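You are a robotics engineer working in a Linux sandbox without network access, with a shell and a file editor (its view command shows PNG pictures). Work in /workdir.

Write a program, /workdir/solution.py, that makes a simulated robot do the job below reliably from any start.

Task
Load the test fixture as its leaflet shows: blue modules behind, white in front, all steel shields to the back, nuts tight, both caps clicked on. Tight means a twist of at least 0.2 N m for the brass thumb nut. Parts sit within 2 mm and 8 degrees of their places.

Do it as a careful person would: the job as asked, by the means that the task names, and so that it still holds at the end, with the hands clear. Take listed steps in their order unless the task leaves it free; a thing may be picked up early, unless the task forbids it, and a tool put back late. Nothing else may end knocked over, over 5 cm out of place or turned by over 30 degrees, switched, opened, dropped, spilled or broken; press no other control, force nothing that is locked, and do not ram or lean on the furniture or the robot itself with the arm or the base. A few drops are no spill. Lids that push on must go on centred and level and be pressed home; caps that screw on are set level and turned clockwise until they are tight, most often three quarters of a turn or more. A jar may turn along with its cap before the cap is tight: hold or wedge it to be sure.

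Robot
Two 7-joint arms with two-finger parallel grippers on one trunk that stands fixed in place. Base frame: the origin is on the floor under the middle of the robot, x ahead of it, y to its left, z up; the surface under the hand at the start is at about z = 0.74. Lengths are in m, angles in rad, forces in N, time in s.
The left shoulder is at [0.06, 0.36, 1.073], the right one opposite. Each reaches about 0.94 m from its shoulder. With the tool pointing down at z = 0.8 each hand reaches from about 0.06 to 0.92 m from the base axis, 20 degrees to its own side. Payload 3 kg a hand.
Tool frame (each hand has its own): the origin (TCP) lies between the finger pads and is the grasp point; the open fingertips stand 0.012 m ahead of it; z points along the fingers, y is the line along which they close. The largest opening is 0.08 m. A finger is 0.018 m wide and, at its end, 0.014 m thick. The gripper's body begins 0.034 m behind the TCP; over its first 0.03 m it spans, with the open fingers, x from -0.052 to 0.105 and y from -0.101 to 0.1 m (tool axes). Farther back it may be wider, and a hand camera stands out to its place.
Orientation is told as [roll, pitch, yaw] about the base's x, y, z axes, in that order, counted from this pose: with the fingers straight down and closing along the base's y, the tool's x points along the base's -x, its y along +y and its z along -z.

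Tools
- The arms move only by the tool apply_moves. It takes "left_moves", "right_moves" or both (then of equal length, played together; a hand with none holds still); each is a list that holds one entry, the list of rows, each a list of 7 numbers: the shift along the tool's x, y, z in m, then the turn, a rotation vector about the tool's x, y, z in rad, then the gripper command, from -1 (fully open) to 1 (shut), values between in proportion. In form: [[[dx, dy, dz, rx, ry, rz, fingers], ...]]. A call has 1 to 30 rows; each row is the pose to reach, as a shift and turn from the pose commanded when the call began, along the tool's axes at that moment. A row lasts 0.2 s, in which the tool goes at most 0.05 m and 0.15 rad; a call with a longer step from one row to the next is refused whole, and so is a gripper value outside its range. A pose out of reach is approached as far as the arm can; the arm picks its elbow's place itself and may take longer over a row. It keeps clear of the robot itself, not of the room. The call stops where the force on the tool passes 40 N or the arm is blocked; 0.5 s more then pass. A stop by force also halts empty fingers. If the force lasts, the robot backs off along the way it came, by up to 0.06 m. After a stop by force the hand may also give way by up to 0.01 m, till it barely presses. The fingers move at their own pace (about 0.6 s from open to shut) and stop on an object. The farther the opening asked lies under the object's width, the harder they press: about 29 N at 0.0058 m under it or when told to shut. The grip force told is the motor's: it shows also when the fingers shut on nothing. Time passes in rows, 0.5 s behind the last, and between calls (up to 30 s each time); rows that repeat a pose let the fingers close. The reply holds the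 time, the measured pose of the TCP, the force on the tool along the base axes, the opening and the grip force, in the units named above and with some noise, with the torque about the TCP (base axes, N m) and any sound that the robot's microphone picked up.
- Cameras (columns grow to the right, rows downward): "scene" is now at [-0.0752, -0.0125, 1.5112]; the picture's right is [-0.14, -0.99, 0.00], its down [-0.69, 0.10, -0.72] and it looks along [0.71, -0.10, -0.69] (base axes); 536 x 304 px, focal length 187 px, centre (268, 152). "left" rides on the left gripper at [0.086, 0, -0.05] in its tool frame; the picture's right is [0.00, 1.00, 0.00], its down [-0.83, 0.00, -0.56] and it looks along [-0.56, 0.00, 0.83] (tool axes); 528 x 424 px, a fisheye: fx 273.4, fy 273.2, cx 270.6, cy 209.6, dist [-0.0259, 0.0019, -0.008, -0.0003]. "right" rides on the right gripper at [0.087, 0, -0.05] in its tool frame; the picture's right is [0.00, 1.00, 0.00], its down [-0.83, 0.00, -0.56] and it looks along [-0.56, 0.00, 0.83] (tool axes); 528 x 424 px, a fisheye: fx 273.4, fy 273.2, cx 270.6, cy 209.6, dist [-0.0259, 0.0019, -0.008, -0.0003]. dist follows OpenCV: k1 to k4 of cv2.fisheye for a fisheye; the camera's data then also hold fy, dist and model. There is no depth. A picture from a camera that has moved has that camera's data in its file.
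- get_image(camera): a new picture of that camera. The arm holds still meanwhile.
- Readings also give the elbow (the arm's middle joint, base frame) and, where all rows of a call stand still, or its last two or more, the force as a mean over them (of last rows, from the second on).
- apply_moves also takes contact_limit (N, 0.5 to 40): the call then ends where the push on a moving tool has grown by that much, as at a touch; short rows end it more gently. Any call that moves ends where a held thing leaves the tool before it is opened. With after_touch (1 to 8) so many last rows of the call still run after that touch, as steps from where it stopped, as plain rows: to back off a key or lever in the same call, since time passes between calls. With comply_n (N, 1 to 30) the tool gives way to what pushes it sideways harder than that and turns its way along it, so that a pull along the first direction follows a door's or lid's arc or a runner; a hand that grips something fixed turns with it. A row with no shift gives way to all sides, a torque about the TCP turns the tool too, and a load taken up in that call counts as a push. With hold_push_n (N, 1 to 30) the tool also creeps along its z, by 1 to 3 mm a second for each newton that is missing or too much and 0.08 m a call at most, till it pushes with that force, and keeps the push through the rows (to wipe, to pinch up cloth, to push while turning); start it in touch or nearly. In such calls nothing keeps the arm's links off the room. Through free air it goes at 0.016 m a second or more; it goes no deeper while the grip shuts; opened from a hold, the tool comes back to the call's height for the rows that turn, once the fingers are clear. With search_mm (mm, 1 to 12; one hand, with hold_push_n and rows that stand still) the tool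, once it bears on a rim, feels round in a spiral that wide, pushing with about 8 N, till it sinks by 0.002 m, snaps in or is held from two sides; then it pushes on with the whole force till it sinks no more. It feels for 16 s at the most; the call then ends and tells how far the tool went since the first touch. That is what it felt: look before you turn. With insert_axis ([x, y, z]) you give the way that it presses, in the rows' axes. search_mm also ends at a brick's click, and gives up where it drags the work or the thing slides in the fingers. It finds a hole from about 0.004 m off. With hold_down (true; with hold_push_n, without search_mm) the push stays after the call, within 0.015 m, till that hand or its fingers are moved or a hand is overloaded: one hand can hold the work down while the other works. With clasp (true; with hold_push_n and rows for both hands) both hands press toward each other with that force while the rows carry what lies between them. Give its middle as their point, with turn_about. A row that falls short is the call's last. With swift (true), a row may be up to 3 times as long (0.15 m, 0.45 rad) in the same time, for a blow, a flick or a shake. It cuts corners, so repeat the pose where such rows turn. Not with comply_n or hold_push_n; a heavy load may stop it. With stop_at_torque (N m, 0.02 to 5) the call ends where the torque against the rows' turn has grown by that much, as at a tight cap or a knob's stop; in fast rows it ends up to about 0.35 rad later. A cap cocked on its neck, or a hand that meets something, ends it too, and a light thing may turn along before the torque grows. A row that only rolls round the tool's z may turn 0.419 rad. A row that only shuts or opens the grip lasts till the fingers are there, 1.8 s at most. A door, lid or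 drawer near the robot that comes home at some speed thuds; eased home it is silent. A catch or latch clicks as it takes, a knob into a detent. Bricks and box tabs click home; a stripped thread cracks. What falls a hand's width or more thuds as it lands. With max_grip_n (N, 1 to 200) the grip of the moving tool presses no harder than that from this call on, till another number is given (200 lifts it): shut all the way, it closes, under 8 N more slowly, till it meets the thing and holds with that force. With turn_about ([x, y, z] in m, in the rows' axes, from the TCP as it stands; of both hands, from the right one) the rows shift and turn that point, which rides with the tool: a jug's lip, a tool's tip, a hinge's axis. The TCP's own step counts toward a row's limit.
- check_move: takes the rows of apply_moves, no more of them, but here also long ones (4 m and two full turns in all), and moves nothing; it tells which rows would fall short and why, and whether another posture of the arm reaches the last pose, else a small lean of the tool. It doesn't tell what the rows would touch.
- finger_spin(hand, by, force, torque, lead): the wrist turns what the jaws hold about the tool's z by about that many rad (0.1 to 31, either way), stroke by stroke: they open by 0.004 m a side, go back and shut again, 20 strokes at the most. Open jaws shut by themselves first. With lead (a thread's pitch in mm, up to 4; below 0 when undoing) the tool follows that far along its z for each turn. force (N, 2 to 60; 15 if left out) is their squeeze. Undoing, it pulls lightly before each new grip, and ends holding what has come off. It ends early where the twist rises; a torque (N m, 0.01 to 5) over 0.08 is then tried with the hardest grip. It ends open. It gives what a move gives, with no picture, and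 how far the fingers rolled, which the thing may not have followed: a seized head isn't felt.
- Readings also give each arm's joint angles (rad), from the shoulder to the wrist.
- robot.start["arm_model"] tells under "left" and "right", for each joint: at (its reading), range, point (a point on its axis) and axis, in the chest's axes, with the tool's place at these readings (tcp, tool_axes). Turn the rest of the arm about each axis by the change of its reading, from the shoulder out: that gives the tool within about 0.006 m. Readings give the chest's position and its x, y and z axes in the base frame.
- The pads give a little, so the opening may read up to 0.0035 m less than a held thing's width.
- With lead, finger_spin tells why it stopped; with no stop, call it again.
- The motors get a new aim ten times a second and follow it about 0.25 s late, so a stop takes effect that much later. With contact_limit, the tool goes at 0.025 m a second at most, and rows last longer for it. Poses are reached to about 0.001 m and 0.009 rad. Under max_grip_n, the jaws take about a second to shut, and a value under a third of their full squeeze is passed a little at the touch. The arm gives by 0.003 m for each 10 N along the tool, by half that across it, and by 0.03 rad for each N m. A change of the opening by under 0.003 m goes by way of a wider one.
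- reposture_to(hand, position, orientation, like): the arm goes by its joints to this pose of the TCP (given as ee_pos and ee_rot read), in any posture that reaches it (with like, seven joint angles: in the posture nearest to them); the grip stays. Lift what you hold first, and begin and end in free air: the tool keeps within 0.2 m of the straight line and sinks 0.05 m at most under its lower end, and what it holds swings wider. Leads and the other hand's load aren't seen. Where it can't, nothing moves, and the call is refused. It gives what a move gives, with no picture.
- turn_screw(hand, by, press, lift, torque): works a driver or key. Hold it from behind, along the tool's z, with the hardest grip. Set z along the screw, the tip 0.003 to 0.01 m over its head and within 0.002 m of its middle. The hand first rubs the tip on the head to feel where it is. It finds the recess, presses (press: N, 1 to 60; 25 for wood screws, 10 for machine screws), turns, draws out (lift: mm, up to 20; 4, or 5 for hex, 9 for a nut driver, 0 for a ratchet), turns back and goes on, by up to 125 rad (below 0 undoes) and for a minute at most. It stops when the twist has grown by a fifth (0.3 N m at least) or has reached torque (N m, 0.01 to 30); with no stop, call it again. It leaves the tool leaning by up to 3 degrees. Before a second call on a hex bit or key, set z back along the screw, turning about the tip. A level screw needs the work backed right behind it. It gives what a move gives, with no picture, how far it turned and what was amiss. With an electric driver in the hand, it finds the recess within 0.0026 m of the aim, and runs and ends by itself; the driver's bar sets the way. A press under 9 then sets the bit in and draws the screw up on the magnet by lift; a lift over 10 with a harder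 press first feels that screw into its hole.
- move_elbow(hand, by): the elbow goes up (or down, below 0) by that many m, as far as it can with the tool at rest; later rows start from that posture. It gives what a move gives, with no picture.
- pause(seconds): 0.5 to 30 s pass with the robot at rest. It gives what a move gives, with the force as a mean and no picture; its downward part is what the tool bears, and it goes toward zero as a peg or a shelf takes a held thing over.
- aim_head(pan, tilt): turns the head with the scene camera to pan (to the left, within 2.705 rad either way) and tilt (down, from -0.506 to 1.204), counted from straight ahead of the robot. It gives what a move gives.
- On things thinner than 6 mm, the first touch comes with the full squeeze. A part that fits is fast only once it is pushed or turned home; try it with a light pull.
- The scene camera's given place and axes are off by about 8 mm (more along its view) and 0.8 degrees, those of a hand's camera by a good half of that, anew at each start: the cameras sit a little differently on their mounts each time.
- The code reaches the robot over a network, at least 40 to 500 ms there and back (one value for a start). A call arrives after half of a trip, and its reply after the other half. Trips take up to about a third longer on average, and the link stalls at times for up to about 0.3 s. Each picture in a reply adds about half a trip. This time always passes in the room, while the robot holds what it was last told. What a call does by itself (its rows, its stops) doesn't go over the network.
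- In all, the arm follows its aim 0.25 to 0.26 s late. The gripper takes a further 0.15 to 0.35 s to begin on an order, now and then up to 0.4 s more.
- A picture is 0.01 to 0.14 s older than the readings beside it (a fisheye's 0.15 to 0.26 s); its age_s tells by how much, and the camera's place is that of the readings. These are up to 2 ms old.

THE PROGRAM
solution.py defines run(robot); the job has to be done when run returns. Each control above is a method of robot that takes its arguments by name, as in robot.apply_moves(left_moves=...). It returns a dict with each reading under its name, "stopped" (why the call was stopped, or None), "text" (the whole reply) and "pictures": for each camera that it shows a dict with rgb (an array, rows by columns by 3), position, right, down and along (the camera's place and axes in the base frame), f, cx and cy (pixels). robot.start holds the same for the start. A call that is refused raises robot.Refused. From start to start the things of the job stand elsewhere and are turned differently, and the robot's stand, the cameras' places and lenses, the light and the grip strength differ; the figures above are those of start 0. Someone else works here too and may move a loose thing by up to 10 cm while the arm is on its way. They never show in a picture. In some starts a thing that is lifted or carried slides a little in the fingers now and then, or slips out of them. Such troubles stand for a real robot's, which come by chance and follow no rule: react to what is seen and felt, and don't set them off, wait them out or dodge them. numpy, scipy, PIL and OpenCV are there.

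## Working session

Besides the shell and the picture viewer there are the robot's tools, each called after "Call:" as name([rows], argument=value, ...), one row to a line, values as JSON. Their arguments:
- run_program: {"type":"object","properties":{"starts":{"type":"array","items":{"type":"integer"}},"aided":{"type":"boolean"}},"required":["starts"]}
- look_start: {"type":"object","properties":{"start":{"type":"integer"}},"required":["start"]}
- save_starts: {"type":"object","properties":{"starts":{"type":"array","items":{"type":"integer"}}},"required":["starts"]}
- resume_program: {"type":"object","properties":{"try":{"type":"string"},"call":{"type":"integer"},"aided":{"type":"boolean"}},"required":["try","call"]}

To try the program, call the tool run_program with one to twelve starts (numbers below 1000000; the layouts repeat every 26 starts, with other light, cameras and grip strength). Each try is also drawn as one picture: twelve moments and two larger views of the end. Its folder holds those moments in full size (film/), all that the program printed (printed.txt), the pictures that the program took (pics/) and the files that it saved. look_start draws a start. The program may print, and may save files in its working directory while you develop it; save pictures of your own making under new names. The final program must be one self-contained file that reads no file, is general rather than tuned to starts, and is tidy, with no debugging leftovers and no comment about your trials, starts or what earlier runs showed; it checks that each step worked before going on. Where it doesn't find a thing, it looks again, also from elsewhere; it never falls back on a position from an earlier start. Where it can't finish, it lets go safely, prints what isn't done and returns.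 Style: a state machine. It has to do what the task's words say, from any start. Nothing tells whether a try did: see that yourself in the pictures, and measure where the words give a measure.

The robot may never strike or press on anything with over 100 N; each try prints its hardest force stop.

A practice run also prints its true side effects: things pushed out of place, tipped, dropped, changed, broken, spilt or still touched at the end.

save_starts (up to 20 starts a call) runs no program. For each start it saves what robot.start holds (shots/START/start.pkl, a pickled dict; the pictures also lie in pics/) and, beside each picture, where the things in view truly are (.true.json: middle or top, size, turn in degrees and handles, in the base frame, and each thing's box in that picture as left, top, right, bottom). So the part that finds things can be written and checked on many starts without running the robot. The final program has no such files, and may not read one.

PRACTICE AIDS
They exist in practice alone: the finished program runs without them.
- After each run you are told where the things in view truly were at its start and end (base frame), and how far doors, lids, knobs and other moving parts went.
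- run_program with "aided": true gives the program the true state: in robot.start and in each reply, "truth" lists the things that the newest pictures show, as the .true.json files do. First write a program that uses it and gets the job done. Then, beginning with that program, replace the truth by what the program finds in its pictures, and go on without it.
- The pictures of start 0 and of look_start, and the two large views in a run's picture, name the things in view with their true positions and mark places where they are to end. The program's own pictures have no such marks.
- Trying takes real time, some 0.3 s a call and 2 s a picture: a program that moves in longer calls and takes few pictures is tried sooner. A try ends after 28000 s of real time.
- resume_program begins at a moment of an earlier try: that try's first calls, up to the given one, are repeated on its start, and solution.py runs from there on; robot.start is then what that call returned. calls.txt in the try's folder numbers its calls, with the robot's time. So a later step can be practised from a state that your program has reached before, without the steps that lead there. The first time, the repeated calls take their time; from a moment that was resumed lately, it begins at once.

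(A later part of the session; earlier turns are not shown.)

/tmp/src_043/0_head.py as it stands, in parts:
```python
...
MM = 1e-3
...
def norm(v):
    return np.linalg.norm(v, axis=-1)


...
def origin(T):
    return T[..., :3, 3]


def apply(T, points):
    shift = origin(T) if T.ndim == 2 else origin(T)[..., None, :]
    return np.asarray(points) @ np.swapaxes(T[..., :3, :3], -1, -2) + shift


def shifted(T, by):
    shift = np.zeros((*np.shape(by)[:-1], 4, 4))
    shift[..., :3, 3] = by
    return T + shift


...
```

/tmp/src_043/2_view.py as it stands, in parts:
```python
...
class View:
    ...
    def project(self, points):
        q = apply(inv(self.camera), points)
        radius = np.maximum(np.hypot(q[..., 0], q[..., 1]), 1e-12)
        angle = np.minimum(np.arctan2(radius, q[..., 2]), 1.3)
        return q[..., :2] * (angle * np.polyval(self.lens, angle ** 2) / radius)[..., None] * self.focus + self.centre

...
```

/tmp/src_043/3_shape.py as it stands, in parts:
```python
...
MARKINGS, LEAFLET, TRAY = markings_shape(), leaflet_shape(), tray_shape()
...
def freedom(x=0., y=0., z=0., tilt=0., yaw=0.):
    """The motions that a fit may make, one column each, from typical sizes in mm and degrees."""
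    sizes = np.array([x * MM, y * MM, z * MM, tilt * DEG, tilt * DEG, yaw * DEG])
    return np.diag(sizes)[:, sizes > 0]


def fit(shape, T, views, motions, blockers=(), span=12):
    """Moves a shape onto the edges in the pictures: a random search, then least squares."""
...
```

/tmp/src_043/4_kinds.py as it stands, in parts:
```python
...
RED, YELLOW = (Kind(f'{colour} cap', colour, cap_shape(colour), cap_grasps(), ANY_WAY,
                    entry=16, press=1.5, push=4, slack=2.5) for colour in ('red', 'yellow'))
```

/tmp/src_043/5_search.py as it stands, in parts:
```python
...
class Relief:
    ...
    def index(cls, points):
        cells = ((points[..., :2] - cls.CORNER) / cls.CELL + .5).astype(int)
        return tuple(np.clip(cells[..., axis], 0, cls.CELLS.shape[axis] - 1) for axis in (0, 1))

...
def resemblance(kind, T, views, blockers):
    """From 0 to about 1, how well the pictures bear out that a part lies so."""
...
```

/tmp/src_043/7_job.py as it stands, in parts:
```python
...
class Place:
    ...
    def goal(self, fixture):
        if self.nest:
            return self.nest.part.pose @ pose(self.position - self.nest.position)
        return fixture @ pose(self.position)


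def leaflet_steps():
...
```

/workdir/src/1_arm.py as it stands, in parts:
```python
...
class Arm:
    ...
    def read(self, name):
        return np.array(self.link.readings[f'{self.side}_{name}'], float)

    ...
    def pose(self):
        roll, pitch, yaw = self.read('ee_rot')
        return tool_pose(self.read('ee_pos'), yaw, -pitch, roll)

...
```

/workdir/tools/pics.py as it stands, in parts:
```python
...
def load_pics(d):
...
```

Call:
run_program(starts=[153,155,156,157,158,159,160,161,162,163,164,165])

```text
start 153: the program ran to its end; ended at 2590 s after 1014 calls; force stops 0; side effects: none; picture: runs/043_start153/film.png
truly, at the start (base frame, m): nest bar middle [0.885, -0.339, 0.749], turned -97.0 degrees; contact bar middle [0.722, -0.394, 0.746], turned -92.0 degrees; blue sensor module middle [0.821, 0.372, 0.748], turned -87.0 degrees; blue sensor module middle [0.823, 0.331, 0.748], turned -87.0 degrees; blue sensor module middle [0.826, 0.29, 0.748], turned -87.0 degrees; blue sensor module middle [0.828, 0.249, 0.748], turned -87.0 degrees; blue sensor module middle [0.83, 0.208, 0.748], turned -87.0 degrees; nest bar middle [0.8, -0.358, 0.749], turned -85.0 degrees; contact bar middle [0.611, -0.238, 0.746], turned -91.0 degrees; white sensor module middle [0.769, 0.369, 0.748], turned 93.0 degrees; white sensor module middle [0.771, 0.328, 0.748], turned 93.0 degrees; white sensor module middle [0.774, 0.287, 0.748], turned 93.0 degrees; white sensor module middle [0.776, 0.246, 0.748], turned 93.0 degrees; white sensor module middle [0.778, 0.205, 0.748], turned 93.0 degrees; brass thumb nut middle [0.652, 0.251, 0.747], turned -83.0 degrees; brass thumb nut middle [0.629, 0.175, 0.747], turned -88.0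 degrees
truly, at the end (base frame, m): nest bar middle [0.776, -0.05, 0.763], turned -90.0 degrees; contact bar middle [0.776, -0.05, 0.777], turned -90.0 degrees; blue sensor module middle [0.85, 0.024, 0.766], turned -90.0 degrees; blue sensor module middle [0.85, -0.013, 0.766], turned -90.0 degrees; blue sensor module middle [0.85, -0.051, 0.766], turned -90.0 degrees; blue sensor module middle [0.85, -0.089, 0.766], turned -90.0 degrees; blue sensor module middle [0.85, -0.127, 0.766], turned -90.0 degrees; nest bar middle [0.85, -0.051, 0.763], turned -90.0 degrees; contact bar middle [0.849, -0.051, 0.777], turned -90.0 degrees; white sensor module middle [0.776, 0.026, 0.766], turned -90.0 degrees; white sensor module middle [0.776, -0.013, 0.766], turned -90.0 degrees; white sensor module middle [0.776, -0.051, 0.766], turned -90.0 degrees; white sensor module middle [0.776, -0.089, 0.766], turned -90.0 degrees; white sensor module middle [0.777, -0.126, 0.766], turned -90.0 degrees; brass thumb nut middle [0.777, 0.072, 0.789], turned -120.0 degrees; brass thumb nut middle [0.777, -0.172, 0.789], turned -142.0 degrees
back right thumb nut: bears a twist of 0.45 N m
back left thumb nut: bears a twist of 0.52 N m
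front right thumb nut: bears a twist of 0.42 N m
front left thumb nut: bears a twist of 0.40 N m
The fixture is loaded; every part was seen within 1.1 mm of its place.

start 155: the program ran to its end; ended at 2761 s after 1289 calls; force stops 0; side effects: none; picture: runs/043_start155/film.png
truly, at the start (base frame, m): nest bar middle [0.934, -0.379, 0.749], turned -105.0 degrees; contact bar middle [0.731, -0.376, 0.746], turned -92.0 degrees; blue sensor module middle [0.83, 0.366, 0.748], turned -78.0 degrees; blue sensor module middle [0.838, 0.326, 0.748], turned -78.0 degrees; blue sensor module middle [0.846, 0.286, 0.748], turned -78.0 degrees; blue sensor module middle [0.854, 0.246, 0.748], turned -78.0 degrees; blue sensor module middle [0.863, 0.206, 0.748], turned -78.0 degrees; nest bar middle [0.785, -0.361, 0.749], turned -89.0 degrees; contact bar middle [0.652, -0.315, 0.746], turned -83.0 degrees; white sensor module middle [0.779, 0.356, 0.748], turned 102.0 degrees; white sensor module middle [0.787, 0.316, 0.748], turned 102.0 degrees; white sensor module middle [0.795, 0.276, 0.748], turned 102.0 degrees; white sensor module middle [0.804, 0.235, 0.748], turned 102.0 degrees; white sensor module middle [0.812, 0.195, 0.748], turned 102.0 degrees; brass thumb nut middle [0.609, 0.213, 0.747], turned -76.0 degrees; brass thumb nut middle [0.669, 0.262, 0.747], turned -98.0 degrees
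truly, at the end (base frame, m): nest bar middle [0.777, -0.051, 0.763], turned -90.0 degrees; contact bar middle [0.778, -0.05, 0.777], turned -90.0 degrees; blue sensor module middle [0.848, 0.026, 0.766], turned -90.0 degrees; blue sensor module middle [0.848, -0.012, 0.766], turned -90.0 degrees; blue sensor module middle [0.848, -0.049, 0.766], turned -90.0 degrees; blue sensor module middle [0.848, -0.087, 0.766], turned -90.0 degrees; blue sensor module middle [0.848, -0.126, 0.766], turned -90.0 degrees; nest bar middle [0.848, -0.05, 0.763], turned -90.0 degrees; contact bar middle [0.848, -0.051, 0.777], turned -90.0 degrees; white sensor module middle [0.778, 0.025, 0.766], turned -90.0 degrees; white sensor module middle [0.777, -0.013, 0.766], turned -90.0 degrees; white sensor module middle [0.778, -0.051, 0.766], turned -90.0 degrees; white sensor module middle [0.778, -0.089, 0.766], turned -90.0 degrees; white sensor module middle [0.776, -0.127, 0.766], turned -90.0 degrees; brass thumb nut middle [0.777, -0.173, 0.789], turned -128.0 degrees; brass thumb nut middle [0.849, 0.071, 0.789], turned -124.0 degrees
no. 1 white module: the part seems to have been moved
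back right thumb nut: bears a twist of 0.34 N m
back left thumb nut: bears a twist of 0.32 N m
front right thumb nut: bears a twist of 0.34 N m
front left thumb nut: bears a twist of 0.33 N m
The fixture is loaded; every part was seen within 1.5 mm of its place.

start 156: the program ran to its end; ended at 3339 s after 1305 calls; force stops 0; side effects: none; picture: runs/043_start156/film.png
truly, at the start (base frame, m): nest bar middle [0.898, -0.29, 0.749], turned -91.0 degrees; contact bar middle [0.727, -0.381, 0.746], turned -93.0 degrees; blue sensor module middle [0.861, 0.316, 0.748], turned -99.0 degrees; blue sensor module middle [0.854, 0.275, 0.748], turned -99.0 degrees; blue sensor module middle [0.847, 0.235, 0.748], turned -99.0 degrees; blue sensor module middle [0.84, 0.194, 0.748], turned -99.0 degrees; blue sensor module middle [0.834, 0.154, 0.748], turned -99.0 degrees; nest bar middle [0.81, -0.394, 0.749], turned -100.0 degrees; contact bar middle [0.638, -0.344, 0.746], turned -96.0 degrees; white sensor module middle [0.809, 0.324, 0.748], turned 81.0 degrees; white sensor module middle [0.803, 0.284, 0.748], turned 81.0 degrees; white sensor module middle [0.796, 0.243, 0.748], turned 81.0 degrees; white sensor module middle [0.789, 0.203, 0.748], turned 81.0 degrees; white sensor module middle [0.782, 0.162, 0.748], turned 81.0 degrees; brass thumb nut middle [0.618, 0.29, 0.747], turned -90.0 degrees; brass thumb nut middle [0.592, 0.151, 0.747], turned -123.0 degrees
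truly, at the end (base frame, m): nest bar middle [0.848, -0.05, 0.763], turned -90.0 degrees; contact bar middle [0.777, -0.05, 0.777], turned -90.0 degrees; blue sensor module middle [0.848, 0.027, 0.766], turned -90.0 degrees; blue sensor module middle [0.849, -0.012, 0.766], turned -90.0 degrees; blue sensor module middle [0.848, -0.05, 0.766], turned -90.0 degrees; blue sensor module middle [0.849, -0.088, 0.766], turned -90.0 degrees; blue sensor module middle [0.848, -0.125, 0.766], turned -90.0 degrees; nest bar middle [0.778, -0.05, 0.763], turned -90.0 degrees; contact bar middle [0.849, -0.051, 0.777], turned -90.0 degrees; white sensor module middle [0.778, 0.026, 0.766], turned -89.0 degrees; white sensor module middle [0.778, -0.011, 0.766], turned -90.0 degrees; white sensor module middle [0.777, -0.049, 0.766], turned -90.0 degrees; white sensor module middle [0.778, -0.088, 0.766], turned -90.0 degrees; white sensor module middle [0.778, -0.126, 0.766], turned -89.0 degrees; brass thumb nut middle [0.849, 0.071, 0.789], turned -131.0 degrees; brass thumb nut middle [0.777, -0.173, 0.789], turned -122.0 degrees
no. 3 white module: the part slipped out of the fingers
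no. 3 white module: the part seems to have been moved
back right thumb nut: bears a twist of 0.45 N m
back left thumb nut: bears a twist of 0.45 N m
front right thumb nut: bears a twist of 0.36 N m
front left thumb nut: bears a twist of 0.34 N m
The fixture is loaded; every part was seen within 1.3 mm of its place.

start 157: the program ran to its end; ended at 2865 s after 1244 calls; force stops 0; side effects: none; picture: runs/043_start157/film.png
truly, at the start (base frame, m): nest bar middle [0.901, -0.251, 0.749], turned -91.0 degrees; contact bar middle [0.743, -0.383, 0.746], turned -98.0 degrees; blue sensor module middle [0.841, 0.377, 0.748], turned -96.0 degrees; blue sensor module middle [0.837, 0.336, 0.748], turned -96.0 degrees; blue sensor module middle [0.832, 0.296, 0.748], turned -96.0 degrees; blue sensor module middle [0.828, 0.255, 0.748], turned -96.0 degrees; blue sensor module middle [0.824, 0.214, 0.748], turned -96.0 degrees; nest bar middle [0.828, -0.371, 0.749], turned -93.0 degrees; contact bar middle [0.676, -0.282, 0.746], turned -94.0 degrees; white sensor module middle [0.789, 0.382, 0.748], turned 84.0 degrees; white sensor module middle [0.785, 0.342, 0.748], turned 84.0 degrees; white sensor module middle [0.781, 0.301, 0.748], turned 84.0 degrees; white sensor module middle [0.776, 0.26, 0.748], turned 84.0 degrees; white sensor module middle [0.772, 0.219, 0.748], turned 84.0 degrees; brass thumb nut middle [0.592, 0.275, 0.747], turned -94.0 degrees; brass thumb nut middle [0.656, 0.146, 0.747], turned -55.0 degrees
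truly, at the end (base frame, m): nest bar middle [0.778, -0.051, 0.763], turned -90.0 degrees; contact bar middle [0.777, -0.051, 0.777], turned -90.0 degrees; blue sensor module middle [0.848, 0.024, 0.766], turned -91.0 degrees; blue sensor module middle [0.848, -0.013, 0.766], turned -90.0 degrees; blue sensor module middle [0.848, -0.052, 0.766], turned -90.0 degrees; blue sensor module middle [0.848, -0.09, 0.766], turned -90.0 degrees; blue sensor module middle [0.848, -0.128, 0.766], turned -90.0 degrees; nest bar middle [0.848, -0.051, 0.763], turned -90.0 degrees; contact bar middle [0.85, -0.051, 0.777], turned -90.0 degrees; white sensor module middle [0.778, 0.025, 0.766], turned -90.0 degrees; white sensor module middle [0.778, -0.013, 0.766], turned -90.0 degrees; white sensor module middle [0.778, -0.051, 0.766], turned -90.0 degrees; white sensor module middle [0.778, -0.088, 0.766], turned -90.0 degrees; white sensor module middle [0.778, -0.127, 0.766], turned -90.0 degrees; brass thumb nut middle [0.777, 0.071, 0.789], turned -129.0 degrees; brass thumb nut middle [0.849, 0.071, 0.789], turned -64.0 degrees
back nest bar: the part seems to have been moved
no. 4 white module: the part has slid in the fingers
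front contact bar: the part slipped out of the fingers
back right thumb nut: bears a twist of 0.46 N m
back left thumb nut: bears a twist of 0.45 N m
front right thumb nut: bears a twist of 0.41 N m
front left thumb nut: bears a twist of 0.41 N m
The fixture is loaded; every part was seen within 1.7 mm of its place.

start 158: the program ran to its end; ended at 3129 s after 1265 calls; force stops 0; side effects: none; picture: runs/043_start158/film.png
truly, at the start (base frame, m): nest bar middle [0.913, -0.402, 0.749], turned -84.0 degrees; contact bar middle [0.628, -0.356, 0.746], turned -94.0 degrees; blue sensor module middle [0.839, 0.366, 0.748], turned -95.0 degrees; blue sensor module middle [0.835, 0.325, 0.748], turned -95.0 degrees; blue sensor module middle [0.831, 0.285, 0.748], turned -95.0 degrees; blue sensor module middle [0.827, 0.244, 0.748], turned -95.0 degrees; blue sensor module middle [0.823, 0.203, 0.748], turned -95.0 degrees; nest bar middle [0.802, -0.36, 0.749], turned -84.0 degrees; contact bar middle [0.698, -0.337, 0.746], turned -89.0 degrees; white sensor module middle [0.787, 0.371, 0.748], turned 85.0 degrees; white sensor module middle [0.783, 0.33, 0.748], turned 85.0 degrees; white sensor module middle [0.779, 0.29, 0.748], turned 85.0 degrees; white sensor module middle [0.775, 0.249, 0.748], turned 85.0 degrees; white sensor module middle [0.772, 0.208, 0.748], turned 85.0 degrees; brass thumb nut middle [0.588, 0.235, 0.747], turned -86.0 degrees; brass thumb nut middle [0.651, 0.229, 0.747], turned -114.0 degrees
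truly, at the end (base frame, m): nest bar middle [0.778, -0.05, 0.763], turned 90.0 degrees; contact bar middle [0.777, -0.05, 0.777], turned -90.0 degrees; blue sensor module middle [0.85, 0.026, 0.766], turned -90.0 degrees; blue sensor module middle [0.85, -0.012, 0.766], turned -90.0 degrees; blue sensor module middle [0.85, -0.05, 0.766], turned -90.0 degrees; blue sensor module middle [0.85, -0.088, 0.766], turned -90.0 degrees; blue sensor module middle [0.85, -0.126, 0.766], turned -90.0 degrees; nest bar middle [0.85, -0.05, 0.763], turned -90.0 degrees; contact bar middle [0.849, -0.051, 0.777], turned -90.0 degrees; white sensor module middle [0.777, 0.027, 0.766], turned -90.0 degrees; white sensor module middle [0.778, -0.011, 0.766], turned -89.0 degrees; white sensor module middle [0.778, -0.05, 0.766], turned -90.0 degrees; white sensor module middle [0.778, -0.088, 0.766], turned -90.0 degrees; white sensor module middle [0.778, -0.126, 0.766], turned -90.0 degrees; brass thumb nut middle [0.777, 0.071, 0.789], turned -124.0 degrees; brass thumb nut middle [0.777, -0.173, 0.789], turned -161.0 degrees
front nest bar: the part slipped out of the fingers
no. 3 white module: the part slipped out of the fingers
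no. 3 white module: the fingers met something on the way down
no. 3 white module: the fingers met something on the way down
no. 3 white module: the fingers met something on the way down
no. 3 white module: the fingers met something on the way down
no. 3 white module: the fingers met something on the way down
no. 3 white module: the fingers met something on the way down
no. 3 white module: the fingers met something on the way down
back right thumb nut: bears a twist of 0.45 N m
back left thumb nut: bears a twist of 0.51 N m
front right thumb nut: bears a twist of 0.55 N m
front left thumb nut: bears a twist of 0.41 N m
The fixture is loaded; every part was seen within 1.5 mm of its place.

start 159: the program ran to its end; ended at 2635 s after 1245 calls; force stops 1, the hardest at 40 N; side effects: none; picture: runs/043_start159/film.png
truly, at the start (base frame, m): nest bar middle [0.897, -0.356, 0.749], turned -83.0 degrees; contact bar middle [0.742, -0.394, 0.746], turned -95.0 degrees; blue sensor module middle [0.814, 0.301, 0.748], turned -88.0 degrees; blue sensor module middle [0.815, 0.26, 0.748], turned -88.0 degrees; blue sensor module middle [0.816, 0.219, 0.748], turned -88.0 degrees; blue sensor module middle [0.817, 0.178, 0.748], turned -88.0 degrees; blue sensor module middle [0.818, 0.137, 0.748], turned -88.0 degrees; nest bar middle [0.813, -0.336, 0.749], turned -96.0 degrees; contact bar middle [0.588, -0.34, 0.746], turned -93.0 degrees; white sensor module middle [0.762, 0.299, 0.748], turned 92.0 degrees; white sensor module middle [0.763, 0.258, 0.748], turned 92.0 degrees; white sensor module middle [0.764, 0.217, 0.748], turned 92.0 degrees; white sensor module middle [0.765, 0.176, 0.748], turned 92.0 degrees; white sensor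 module middle [0.766, 0.135, 0.748], turned 92.0 degrees; brass thumb nut middle [0.595, 0.315, 0.747], turned -54.0 degrees; brass thumb nut middle [0.69, 0.311, 0.747], turned -105.0 degrees
truly, at the end (base frame, m): nest bar middle [0.778, -0.051, 0.763], turned -90.0 degrees; contact bar middle [0.778, -0.05, 0.777], turned -90.0 degrees; blue sensor module middle [0.848, 0.025, 0.766], turned -90.0 degrees; blue sensor module middle [0.848, -0.014, 0.766], turned -90.0 degrees; blue sensor module middle [0.848, -0.052, 0.766], turned -90.0 degrees; blue sensor module middle [0.848, -0.09, 0.766], turned -90.0 degrees; blue sensor module middle [0.848, -0.128, 0.766], turned -90.0 degrees; nest bar middle [0.848, -0.051, 0.763], turned -90.0 degrees; contact bar middle [0.848, -0.05, 0.777], turned -90.0 degrees; white sensor module middle [0.778, 0.025, 0.766], turned -90.0 degrees; white sensor module middle [0.777, -0.014, 0.766], turned -90.0 degrees; white sensor module middle [0.778, -0.052, 0.766], turned -90.0 degrees; white sensor module middle [0.778, -0.089, 0.766], turned -90.0 degrees; white sensor module middle [0.777, -0.128, 0.766], turned -90.0 degrees; brass thumb nut middle [0.777, 0.071, 0.789], turned -155.0 degrees; brass thumb nut middle [0.777, -0.173, 0.789], turned -122.0 degrees
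no. 1 blue module: the part seems to have been moved
back right thumb nut: bears a twist of 0.40 N m
back left thumb nut: bears a twist of 0.43 N m
front right thumb nut: the part slipped out of the fingers
front right thumb nut: bears a twist of 0.34 N m
front left thumb nut: the part slipped out of the fingers
front left thumb nut: the part is not where it was
front left thumb nut: the part has slid in the fingers
front left thumb nut: bears a twist of 0.35 N m
The fixture is loaded; every part was seen within 2.1 mm of its place.

start 160: the program ran to its end; ended at 2529 s after 1047 calls; force stops 0; side effects: none; picture: runs/043_start160/film.png
truly, at the start (base frame, m): nest bar middle [0.889, -0.384, 0.749], turned -92.0 degrees; contact bar middle [0.727, -0.342, 0.746], turned -86.0 degrees; blue sensor module middle [0.828, 0.321, 0.748], turned -90.0 degrees; blue sensor module middle [0.828, 0.28, 0.748], turned -90.0 degrees; blue sensor module middle [0.828, 0.239, 0.748], turned -90.0 degrees; blue sensor module middle [0.827, 0.198, 0.748], turned -90.0 degrees; blue sensor module middle [0.827, 0.157, 0.748], turned -90.0 degrees; nest bar middle [0.805, -0.353, 0.749], turned -94.0 degrees; contact bar middle [0.624, -0.289, 0.746], turned -71.0 degrees; white sensor module middle [0.776, 0.322, 0.748], turned 90.0 degrees; white sensor module middle [0.776, 0.281, 0.748], turned 90.0 degrees; white sensor module middle [0.776, 0.24, 0.748], turned 90.0 degrees; white sensor module middle [0.775, 0.199, 0.748], turned 90.0 degrees; white sensor module middle [0.775, 0.158, 0.748], turned 90.0 degrees; brass thumb nut middle [0.682, 0.375, 0.747], turned -89.0 degrees; brass thumb nut middle [0.649, 0.262, 0.747], turned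 -92.0 degrees
truly, at the end (base frame, m): nest bar middle [0.777, -0.05, 0.763], turned -90.0 degrees; contact bar middle [0.777, -0.05, 0.777], turned -90.0 degrees; blue sensor module middle [0.85, 0.026, 0.766], turned -90.0 degrees; blue sensor module middle [0.85, -0.012, 0.766], turned -89.0 degrees; blue sensor module middle [0.85, -0.05, 0.766], turned -90.0 degrees; blue sensor module middle [0.85, -0.088, 0.766], turned -90.0 degrees; blue sensor module middle [0.85, -0.126, 0.766], turned -90.0 degrees; nest bar middle [0.85, -0.05, 0.763], turned -90.0 degrees; contact bar middle [0.849, -0.051, 0.777], turned -90.0 degrees; white sensor module middle [0.776, 0.026, 0.766], turned -90.0 degrees; white sensor module middle [0.777, -0.012, 0.766], turned -90.0 degrees; white sensor module middle [0.777, -0.05, 0.766], turned -89.0 degrees; white sensor module middle [0.778, -0.088, 0.766], turned -89.0 degrees; white sensor module middle [0.778, -0.126, 0.766], turned -90.0 degrees; brass thumb nut middle [0.777, 0.072, 0.789], turned -145.0 degrees; brass thumb nut middle [0.777, -0.172, 0.789], turned -136.0 degrees
back right thumb nut: bears a twist of 0.56 N m
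back left thumb nut: bears a twist of 0.55 N m
front right thumb nut: bears a twist of 0.46 N m
front left thumb nut: bears a twist of 0.44 N m
The fixture is loaded; every part was seen within 1.4 mm of its place.

start 161: the program ran to its end; ended at 2969 s after 1264 calls; force stops 0; side effects: none; picture: runs/043_start161/film.png
truly, at the start (base frame, m): nest bar middle [0.882, -0.387, 0.749], turned -90.0 degrees; contact bar middle [0.636, -0.316, 0.746], turned -93.0 degrees; blue sensor module middle [0.866, 0.347, 0.748], turned -107.0 degrees; blue sensor module middle [0.854, 0.308, 0.748], turned -107.0 degrees; blue sensor module middle [0.842, 0.269, 0.748], turned -107.0 degrees; blue sensor module middle [0.83, 0.229, 0.748], turned -107.0 degrees; blue sensor module middle [0.818, 0.19, 0.748], turned -107.0 degrees; nest bar middle [0.804, -0.394, 0.749], turned -81.0 degrees; contact bar middle [0.682, -0.303, 0.746], turned -90.0 degrees; white sensor module middle [0.817, 0.362, 0.748], turned 73.0 degrees; white sensor module middle [0.805, 0.323, 0.748], turned 73.0 degrees; white sensor module middle [0.793, 0.284, 0.748], turned 73.0 degrees; white sensor module middle [0.781, 0.245, 0.748], turned 73.0 degrees; white sensor module middle [0.768, 0.205, 0.748], turned 73.0 degrees; brass thumb nut middle [0.594, 0.321, 0.747], turned -107.0 degrees; brass thumb nut middle [0.669, 0.252, 0.747], turned -124.0 degrees
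truly, at the end (base frame, m): nest bar middle [0.778, -0.051, 0.763], turned -90.0 degrees; contact bar middle [0.777, -0.05, 0.777], turned -90.0 degrees; blue sensor module middle [0.848, 0.025, 0.766], turned -90.0 degrees; blue sensor module middle [0.848, -0.014, 0.766], turned -90.0 degrees; blue sensor module middle [0.849, -0.051, 0.766], turned -90.0 degrees; blue sensor module middle [0.849, -0.089, 0.766], turned -90.0 degrees; blue sensor module middle [0.849, -0.127, 0.766], turned -89.0 degrees; nest bar middle [0.849, -0.051, 0.763], turned -90.0 degrees; contact bar middle [0.85, -0.05, 0.777], turned -90.0 degrees; white sensor module middle [0.778, 0.024, 0.766], turned -90.0 degrees; white sensor module middle [0.778, -0.014, 0.766], turned -90.0 degrees; white sensor module middle [0.778, -0.052, 0.766], turned -90.0 degrees; white sensor module middle [0.778, -0.089, 0.766], turned -90.0 degrees; white sensor module middle [0.778, -0.128, 0.766], turned -90.0 degrees; brass thumb nut middle [0.777, 0.071, 0.789], turned -166.0 degrees; brass thumb nut middle [0.777, -0.173, 0.789], turned -160.0 degrees
back right thumb nut: bears a twist of 0.28 N m
back left thumb nut: bears a twist of 0.37 N m
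front right thumb nut: bears a twist of 0.32 N m
front left thumb nut: bears a twist of 0.32 N m
The fixture is loaded; every part was seen within 1.5 mm of its place.

start 162: the program ran to its end; ended at 3262 s after 1307 calls; force stops 1, the hardest at 40 N; side effects: none; picture: runs/043_start162/film.png
truly, at the start (base frame, m): nest bar middle [0.883, -0.402, 0.749], turned -87.0 degrees; contact bar middle [0.731, -0.368, 0.746], turned -84.0 degrees; blue sensor module middle [0.84, 0.378, 0.748], turned -91.0 degrees; blue sensor module middle [0.839, 0.337, 0.748], turned -91.0 degrees; blue sensor module middle [0.838, 0.296, 0.748], turned -91.0 degrees; blue sensor module middle [0.837, 0.255, 0.748], turned -91.0 degrees; blue sensor module middle [0.837, 0.214, 0.748], turned -91.0 degrees; nest bar middle [0.811, -0.389, 0.749], turned -97.0 degrees; contact bar middle [0.628, -0.349, 0.746], turned -73.0 degrees; white sensor module middle [0.788, 0.379, 0.748], turned 89.0 degrees; white sensor module middle [0.787, 0.338, 0.748], turned 89.0 degrees; white sensor module middle [0.786, 0.297, 0.748], turned 89.0 degrees; white sensor module middle [0.785, 0.256, 0.748], turned 89.0 degrees; white sensor module middle [0.785, 0.215, 0.748], turned 89.0 degrees; brass thumb nut middle [0.686, 0.357, 0.747], turned -79.0 degrees; brass thumb nut middle [0.652, 0.159, 0.747], turned -108.0 degrees
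truly, at the end (base frame, m): nest bar middle [0.776, -0.051, 0.763], turned -90.0 degrees; contact bar middle [0.777, -0.051, 0.777], turned -90.0 degrees; blue sensor module middle [0.849, 0.026, 0.766], turned -90.0 degrees; blue sensor module middle [0.85, -0.012, 0.766], turned -90.0 degrees; blue sensor module middle [0.849, -0.049, 0.766], turned -90.0 degrees; blue sensor module middle [0.85, -0.088, 0.766], turned -90.0 degrees; blue sensor module middle [0.85, -0.125, 0.766], turned -90.0 degrees; nest bar middle [0.85, -0.05, 0.763], turned -90.0 degrees; contact bar middle [0.849, -0.05, 0.777], turned -90.0 degrees; white sensor module middle [0.776, 0.025, 0.766], turned -90.0 degrees; white sensor module middle [0.776, -0.013, 0.766], turned -90.0 degrees; white sensor module middle [0.776, -0.051, 0.766], turned -90.0 degrees; white sensor module middle [0.777, -0.089, 0.766], turned -90.0 degrees; white sensor module middle [0.776, -0.127, 0.766], turned -90.0 degrees; brass thumb nut middle [0.777, 0.072, 0.789], turned -138.0 degrees; brass thumb nut middle [0.777, -0.172, 0.789], turned -148.0 degrees
front nest bar: the part slipped out of the fingers
no. 3 white module: the part slipped out of the fingers
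back right thumb nut: bears a twist of 0.36 N m
back left thumb nut: the fingers met something on the way down
back left thumb nut: bears a twist of 0.39 N m
front right thumb nut: bears a twist of 0.40 N m
front left thumb nut: bears a twist of 0.31 N m
The fixture is loaded; every part was seen within 1.4 mm of its place.

start 163: the program ran to its end; ended at 2732 s after 1269 calls; force stops 1, the hardest at 40 N; side effects: none; picture: runs/043_start163/film.png
truly, at the start (base frame, m): nest bar middle [0.934, -0.345, 0.749], turned -67.0 degrees; contact bar middle [0.729, -0.358, 0.746], turned -94.0 degrees; blue sensor module middle [0.829, 0.343, 0.748], turned -91.0 degrees; blue sensor module middle [0.828, 0.302, 0.748], turned -91.0 degrees; blue sensor module middle [0.827, 0.261, 0.748], turned -91.0 degrees; blue sensor module middle [0.826, 0.22, 0.748], turned -91.0 degrees; blue sensor module middle [0.825, 0.179, 0.748], turned -91.0 degrees; nest bar middle [0.787, -0.361, 0.749], turned -89.0 degrees; contact bar middle [0.673, -0.321, 0.746], turned -94.0 degrees; white sensor module middle [0.777, 0.344, 0.748], turned 89.0 degrees; white sensor module middle [0.776, 0.303, 0.748], turned 89.0 degrees; white sensor module middle [0.775, 0.262, 0.748], turned 89.0 degrees; white sensor module middle [0.774, 0.221, 0.748], turned 89.0 degrees; white sensor module middle [0.773, 0.18, 0.748], turned 89.0 degrees; brass thumb nut middle [0.633, 0.25, 0.747], turned -114.0 degrees; brass thumb nut middle [0.645, 0.298, 0.747], turned -80.0 degrees
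truly, at the end (base frame, m): nest bar middle [0.778, -0.051, 0.763], turned 90.0 degrees; contact bar middle [0.777, -0.05, 0.777], turned -90.0 degrees; blue sensor module middle [0.848, 0.024, 0.766], turned -90.0 degrees; blue sensor module middle [0.848, -0.014, 0.766], turned -90.0 degrees; blue sensor module middle [0.848, -0.052, 0.766], turned -90.0 degrees; blue sensor module middle [0.848, -0.09, 0.766], turned -90.0 degrees; blue sensor module middle [0.848, -0.128, 0.766], turned -90.0 degrees; nest bar middle [0.848, -0.051, 0.763], turned -90.0 degrees; contact bar middle [0.85, -0.051, 0.777], turned -90.0 degrees; white sensor module middle [0.778, 0.025, 0.766], turned -90.0 degrees; white sensor module middle [0.778, -0.013, 0.766], turned -90.0 degrees; white sensor module middle [0.778, -0.051, 0.766], turned -90.0 degrees; white sensor module middle [0.778, -0.089, 0.766], turned -90.0 degrees; white sensor module middle [0.778, -0.127, 0.766], turned -90.0 degrees; brass thumb nut middle [0.777, -0.173, 0.789], turned -161.0 degrees; brass thumb nut middle [0.777, 0.071, 0.789], turned -132.0 degrees
front nest bar: the part seems to have been moved
back right thumb nut: bears a twist of 0.32 N m
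back left thumb nut: bears a twist of 0.30 N m
front right thumb nut: bears a twist of 0.32 N m
front left thumb nut: bears a twist of 0.32 N m
The fixture is loaded; every part was seen within 1.8 mm of its place.

start 164: the program ran to its end; ended at 3169 s after 1205 calls; force stops 0; side effects: none; picture: runs/043_start164/film.png
truly, at the start (base frame, m): nest bar middle [0.882, -0.338, 0.749], turned -88.0 degrees; contact bar middle [0.755, -0.341, 0.746], turned -94.0 degrees; blue sensor module middle [0.82, 0.376, 0.748], turned -84.0 degrees; blue sensor module middle [0.824, 0.335, 0.748], turned -84.0 degrees; blue sensor module middle [0.829, 0.294, 0.748], turned -84.0 degrees; blue sensor module middle [0.833, 0.253, 0.748], turned -84.0 degrees; blue sensor module middle [0.838, 0.213, 0.748], turned -84.0 degrees; nest bar middle [0.817, -0.37, 0.749], turned -92.0 degrees; contact bar middle [0.681, -0.402, 0.746], turned -77.0 degrees; white sensor module middle [0.768, 0.37, 0.748], turned 96.0 degrees; white sensor module middle [0.773, 0.329, 0.748], turned 96.0 degrees; white sensor module middle [0.777, 0.289, 0.748], turned 96.0 degrees; white sensor module middle [0.782, 0.248, 0.748], turned 96.0 degrees; white sensor module middle [0.786, 0.207, 0.748], turned 96.0 degrees; brass thumb nut middle [0.59, 0.251, 0.747], turned -77.0 degrees; brass thumb nut middle [0.654, 0.25, 0.747], turned -82.0 degrees
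truly, at the end (base frame, m): nest bar middle [0.849, -0.05, 0.763], turned -90.0 degrees; contact bar middle [0.849, -0.05, 0.777], turned -90.0 degrees; blue sensor module middle [0.849, 0.027, 0.766], turned -90.0 degrees; blue sensor module middle [0.85, -0.012, 0.766], turned -89.0 degrees; blue sensor module middle [0.849, -0.05, 0.766], turned -90.0 degrees; blue sensor module middle [0.849, -0.088, 0.766], turned -90.0 degrees; blue sensor module middle [0.849, -0.126, 0.766], turned -90.0 degrees; nest bar middle [0.776, -0.05, 0.763], turned -90.0 degrees; contact bar middle [0.778, -0.05, 0.777], turned -90.0 degrees; white sensor module middle [0.776, 0.026, 0.766], turned -90.0 degrees; white sensor module middle [0.776, -0.012, 0.766], turned -90.0 degrees; white sensor module middle [0.776, -0.051, 0.766], turned -90.0 degrees; white sensor module middle [0.776, -0.088, 0.766], turned -90.0 degrees; white sensor module middle [0.777, -0.126, 0.766], turned -90.0 degrees; brass thumb nut middle [0.777, 0.071, 0.789], turned -113.0 degrees; brass thumb nut middle [0.777, -0.173, 0.789], turned -129.0 degrees
no. 5 blue module: the part has slid in the fingers
no. 2 white module: the part slipped out of the fingers
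no. 3 white module: the part slipped out of the fingers
no. 3 white module: the part has slid in the fingers
back right thumb nut: bears a twist of 0.34 N m
back left thumb nut: bears a twist of 0.42 N m
front right thumb nut: bears a twist of 0.39 N m
front left thumb nut: bears a twist of 0.41 N m
The fixture is loaded; every part was seen within 1.8 mm of its place.

start 165: the program ran to its end; ended at 2896 s after 1318 calls; force stops 0; side effects: none; picture: runs/043_start165/film.png
truly, at the start (base frame, m): nest bar middle [0.895, -0.4, 0.749], turned -96.0 degrees; contact bar middle [0.738, -0.379, 0.746], turned -92.0 degrees; blue sensor module middle [0.86, 0.352, 0.748], turned -98.0 degrees; blue sensor module middle [0.855, 0.312, 0.748], turned -98.0 degrees; blue sensor module middle [0.849, 0.271, 0.748], turned -98.0 degrees; blue sensor module middle [0.844, 0.23, 0.748], turned -98.0 degrees; blue sensor module middle [0.839, 0.19, 0.748], turned -98.0 degrees; nest bar middle [0.788, -0.357, 0.749], turned -89.0 degrees; contact bar middle [0.591, -0.322, 0.746], turned -88.0 degrees; white sensor module middle [0.809, 0.359, 0.748], turned 82.0 degrees; white sensor module middle [0.803, 0.318, 0.748], turned 82.0 degrees; white sensor module middle [0.798, 0.278, 0.748], turned 82.0 degrees; white sensor module middle [0.793, 0.237, 0.748], turned 82.0 degrees; white sensor module middle [0.787, 0.197, 0.748], turned 82.0 degrees; brass thumb nut middle [0.611, 0.315, 0.747], turned -97.0 degrees; brass thumb nut middle [0.633, 0.171, 0.747], turned -122.0 degrees
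truly, at the end (base frame, m): nest bar middle [0.778, -0.051, 0.763], turned -90.0 degrees; contact bar middle [0.777, -0.051, 0.777], turned -90.0 degrees; blue sensor module middle [0.848, 0.025, 0.766], turned -90.0 degrees; blue sensor module middle [0.848, -0.014, 0.766], turned -90.0 degrees; blue sensor module middle [0.848, -0.052, 0.766], turned -90.0 degrees; blue sensor module middle [0.848, -0.089, 0.766], turned -90.0 degrees; blue sensor module middle [0.848, -0.128, 0.766], turned -90.0 degrees; nest bar middle [0.848, -0.051, 0.763], turned -90.0 degrees; contact bar middle [0.85, -0.051, 0.777], turned -90.0 degrees; white sensor module middle [0.778, 0.024, 0.766], turned -90.0 degrees; white sensor module middle [0.778, -0.013, 0.766], turned -90.0 degrees; white sensor module middle [0.778, -0.052, 0.766], turned -90.0 degrees; white sensor module middle [0.778, -0.09, 0.766], turned -89.0 degrees; white sensor module middle [0.778, -0.128, 0.766], turned -90.0 degrees; brass thumb nut middle [0.777, 0.071, 0.789], turned -153.0 degrees; brass thumb nut middle [0.777, -0.173, 0.789], turned -177.0 degrees
no. 1 white module: the part seems to have been moved
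no. 5 white module: the part does not go in
no. 5 white module: the part does not go in
back right thumb nut: bears a twist of 0.41 N m
back left thumb nut: bears a twist of 0.37 N m
front right thumb nut: bears a twist of 0.32 N m
front left thumb nut: bears a twist of 0.36 N m
The fixture is loaded; every part was seen within 1.9 mm of its place.
```

```bash
cd /workdir; cat tools/ends.py; ls runs/043_start159 runs/043_start159/film; python3 -c "
from PIL import Image; print(Image.open('runs/043_start159/film.png').size)"
```

```text
import sys,glob,re,cv2,numpy as np
ims=[]
for d in sorted(glob.glob('/workdir/runs/%s*'%sys.argv[1])):
    im=cv2.imread(d+'/film.png'); H,W=im.shape[:2]
    if len(sys.argv)>2: x0,y0,x1,y1=map(int,sys.argv[2:6]); c=im[y0:y1,x0:x1].copy(); c=cv2.resize(c,None,fx=380/c.shape[1],fy=380/c.shape[1],interpolation=cv2.INTER_CUBIC); cv2.putText(c,d[-3:],(3,16),0,.6,(0,255,255),2); ims.append(c)
    try: L=open(d+'/log.txt').read().split('\n')
    except OSError: continue
    print(d[-3:],(W,H),*[re.search('over=(\S+)',a).group(1) for a,b in zip(L,L[1:]) if re.search('(nut|cap) done',b)])
if ims:
    while len(ims)%4: ims.append(ims[0]*0)
    cv2.imwrite('/workdir/view/a.png',np.vstack([np.hstack(ims[i:i+4]) for i in range(0,len(ims),4)]))
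runs/043_start159:
calls.txt
film
film.png
pics
printed.txt
solution.py

runs/043_start159/film:
00_0s.png
01_63s.png
02_123s.png
03_251s.png
04_398s.png
05_617s.png
06_898s.png
07_1112s.png
08_1368s.png
09_1783s.png
10_2204s.png
11_2635s.png
(1280, 1000)
```

View /workdir/runs/043_start159/film.png

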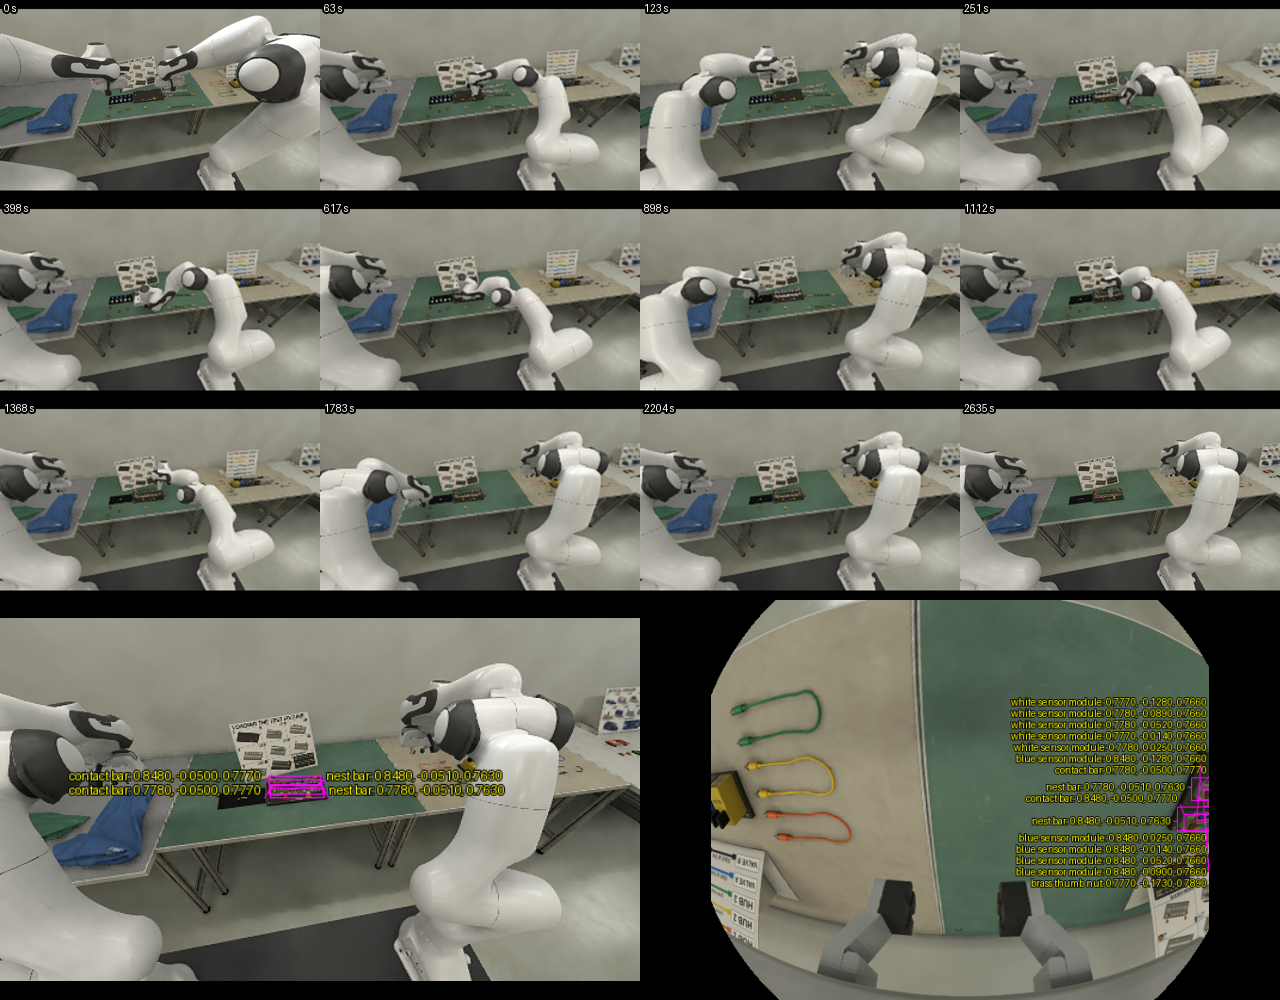

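```bash
cd /workdir; ls runs/043_start159/pics | tail -6; ls runs/043_start159/pics | wc -l; cat tools/pics.py | cut -c1-240; tail -12 runs/043_start159/calls.txt | cut -c1-200; for s in 159 162 163; do echo $s; grep -n -i -E "40 ?N|passed" runs/043_start$s/calls.txt | cut -c1-250 | head -5; done
```

```text
955_right.json
955_right.png
962_right.json
962_right.png
965_right.json
965_right.png
554
exec(open('/workdir/tools/dev.py').read())
import json
class FakeArm(Arm):
    pose=None; width=.03
    def __init__(s,side):
        s.side=side; s.sign=1 if side=='left' else -1; s.shoulder=np.array([.06,.36*s.sign,1.073]); s.mount=np.eye(4); s.balance=np.ones(3); s.aim=s.home=tool_pose([.7,.6*s.sign,.98]); s.opening=.08
def load_pics(d):
    d='/workdir/runs/'+d; A={s:FakeArm(s) for s in('left','right')}; V=[]
    ns=[int(l.split()[0]) for l in open(d+'/calls.txt') if 'get_image' in l]
    for n,f in sorted((int(os.path.basename(f).split('_')[0]),f) for f in glob.glob(d+'/pics/*.json') if '/000_' not in f and 'true' not in f):
        p=json.load(open(f)); p['rgb']=cv2.imread(f[:-4]+'png')[...,::-1].copy(); a=A['left' if 'left' in f[-12:] else 'right']
        C=np.stack([p['right'],p['down'],p['along']],1); M=np.array([[0,1,0],[-.826,0,-.563],[-.563,0,.826]]).T
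        T=pose(turn=Rotation.from_matrix(C@M.T).as_rotvec()); a.pose=shifted(T,np.array(p['position'])-T[:3,:3]@Arm.CAMERA); a.width=.08 if n<66 or a.pose[2,3]>.93 else .025
        v=View(p,a); v.n=n; v.raw=p['rgb']; v.truth=None; V.append(v)
    for a in A.values(): a.balance=colour_balance([v for v in V[:8] if v.arm is a])
    c=d+'/cal.pkl'
    if not os.path.exists(c):
        F=find_fixture(V[:8]); F,q=calibrate(F,[v for v in V if v.n<=49 and v.sees(origin(F))],list(A.values())); pickle.dump((F,[a.mount for a in A.values()]),open(c,'wb'))
    F,ms=pickle.load(open(c,'rb'))
    for a,m in zip(A.values(),ms): a.mount=m
    return V,A,F
1234 2612.5 s apply_moves
1235 2614.2 s apply_moves
1236 2616.1 s apply_moves
1237 2619.2 s apply_moves
1238 2620.8 s apply_moves
1239 2622.2 s apply_moves
1240 2625.5 s apply_moves
1241 2625.6 s get_image
1242 2628.3 s apply_moves
1243 2628.4 s get_image
1244 2630.0 s apply_moves
1245 2634.5 s apply_moves
159
162
163
```

```bash
cd /workdir; cat > /tmp/endcheck.py <<'EOF'
exec(open('/workdir/tools/pics.py').read())
for s in sys.argv[1:]:
    V,A,F=load_pics('043_start'+s); P=leaflet_steps(); o=[]
    known=[(MARKINGS,F)]+[(p.kind.shape,F@pose(p.position)) for p in P]
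    for i,p in enumerate(P):
        if not p.kind.is_round: continue
        g=p.goal(F); others=known[:i+1]+known[i+2:]; c=apply(g,p.kind.middle)
        # the last pair of pictures aimed at it
        W=[v for v in V if norm(v.project(c)-[270,210])<135 and norm(v.eye-c)<.2]
        W=V[-2:] if p.kind is YELLOW else [w for a,b in zip(W,W[1:]) if V.index(b)==V.index(a)+1 and norm((a.project(c)+b.project(c))/2-[270,210])<25 for w in (a,b)][-2:]
        m,T=max(((resemblance(p.kind,U,W,others),U) for U in [fit(p.kind.shape,shifted(g,r*MM*Z),W,freedom(1,1,1.5),others) for r in (0,3,6)]),key=first_item)
        d=(origin(T)-origin(g))*1e3; o.append('%s %.1f/%+.1f(%.2f)'%(p.kind.name[:3],norm(d[:2]),d[2],m))
    print(s,*o,flush=True)
    im=V[-1].raw if norm(V[-1].eye-origin(F))<norm(V[-2].eye-origin(F)) else V[-2].raw
    im=im.copy(); cv2.putText(im,s,(3,22),0,.8,(255,255,0),2); cv2.imwrite('/workdir/view/e%s.png'%s,(255*(im[:360,:,::-1]/255.)**.75).astype(np.uint8))
EOF
(python3 /tmp/endcheck.py 153 155 156 157 158 159 > /tmp/o1 2>&1 & python3 /tmp/endcheck.py 160 161 162 163 164 165 > /tmp/o2 2>&1; wait); cat /tmp/o1 /tmp/o2 | cut -c1-200; python3 -c "
import cv2,numpy as np
I=[cv2.imread('/workdir/view/e%d.png'%a) for a in [153]+list(range(155,166))]
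cv2.imwrite('/workdir/view/a.png',np.vstack([np.hstack(I[i:i+3]) for i in range(0,12,3)]))"
```

```text
Still running in the background as job /tmp/bash_jobs.1000/9e11a3679b8e (pid 12134).
```

```bash
cat /tmp/o1 /tmp/o2 | cut -c1-200; free -m; ps aux --sort=-%mem | head -4 | cut -c1-160
```

```text
153 thu 0.3/-0.3(0.91) thu 0.3/+0.3(0.87) thu 0.1/+0.1(0.96) thu 0.3/+0.1(0.94) red 0.1/-1.2(0.87) yel 0.2/-0.8(0.93)
155 thu 0.3/-0.3(0.79) thu 1.2/-0.8(0.94) thu 0.5/-0.7(0.88) thu 0.7/-0.5(0.91) red 0.3/+0.1(0.75) yel 0.2/-0.9(0.77)
156 thu 0.4/-0.3(0.84) thu 1.6/-0.1(0.77) thu 0.1/+0.1(0.88) thu 0.9/+0.3(0.88) red 0.8/-0.8(0.73) yel 0.1/-1.0(0.87)
160 thu 0.3/-0.4(0.78) thu 0.6/-0.2(0.86) thu 0.1/-0.3(0.86) thu 0.9/-0.0(0.95) red 0.5/+0.5(0.78) yel 0.3/+0.6(0.77)
161 thu 0.2/-0.1(0.85) thu 0.8/-0.5(0.90) thu 0.2/+0.1(0.89) thu 0.5/-0.3(0.91) red 0.5/+0.1(0.80) yel 0.3/-0.8(0.76)
162 thu 0.7/-0.6(0.83) thu 0.5/-0.2(0.81) thu 0.1/-0.6(0.86) thu 0.6/-0.2(0.88) red 0.2/-1.1(0.76) yel 0.4/-1.3(0.79)
163 thu 0.5/-0.6(0.82) thu 0.2/-0.6(0.97) thu 0.3/-0.1(0.87) thu 0.4/-0.0(0.94) red 0.1/-1.1(0.79) yel 0.2/-0.8(0.75)
               total        used        free      shared  buff/cache   available
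Mem:            3984        2178        1826          13         208        1806
Swap:              0           0           0
USER       PID %CPU %MEM    VSZ   RSS TTY      STAT START   TIME COMMAND
root         1  0.5  0.3  68584 14916 ?        S<Ll Dec22   6:46 /process_api --firecracker-init --addr 0.0.0.0:2024 --max-ws-buffer-size 32768 --block-local-co
```

```bash
cd /workdir; while [ ! -f /tmp/bash_jobs.1000/9e11a3679b8e/rc ]; do sleep 3; done; cat /tmp/bash_jobs.1000/9e11a3679b8e/stderr | tail -3 | cut -c1-160; for s in 157 158 159 164 165; do grep -h "^$s" /tmp/o1 /tmp/o2 || timeout 100 python3 /tmp/endcheck.py $s; done; python3 -c "
import cv2,numpy as np
I=[cv2.imread('/workdir/view/e%d.png'%a) for a in [153]+list(range(155,166))]
cv2.imwrite('/workdir/view/a.png',np.vstack([np.hstack(I[i:i+3]) for i in range(0,12,3)]))"
```

```text
    return _nx.concatenate(arrs, 0, dtype=dtype, casting=casting)
           ~~~~~~~~~~~~~~~^^^^^^^^^^^^^^^^^^^^^^^^^^^^^^^^^^^^^^^
ValueError: all the input arrays must have same number of dimensions, but the array at index 0 has 3 dimension(s) and the array at index 1 has 2 dimension(s)
157 thu 0.5/-0.5(0.81) thu 0.8/-0.5(0.88) thu 0.3/-0.5(0.88) thu 0.6/-0.4(0.91) red 0.4/+0.3(0.75) yel 0.1/+0.6(0.73)
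158 thu 0.2/-0.3(0.85) thu 1.2/+0.2(0.82) thu 0.3/-0.8(0.93) thu 0.6/+0.3(0.90) red 0.7/+0.8(0.81) yel 0.1/-1.0(0.88)
159 thu 0.2/-0.2(0.88) thu 0.8/-0.6(0.87) thu 0.3/-0.5(0.94) thu 0.8/+0.2(0.96) red 0.2/-0.9(0.88) yel 0.6/+0.3(0.93)
164 thu 0.4/-0.3(0.87) thu 0.9/-0.1(0.84) thu 0.2/-0.2(0.90) thu 0.6/-0.0(0.90) red 0.9/-0.5(0.83) yel 0.2/-0.0(0.78)
165 thu 0.1/-0.2(0.83) thu 0.7/-0.6(0.85) thu 0.3/-0.0(0.94) thu 0.4/-0.4(0.87) red 0.5/+0.3(0.72) yel 0.9/-0.1(0.83)
```

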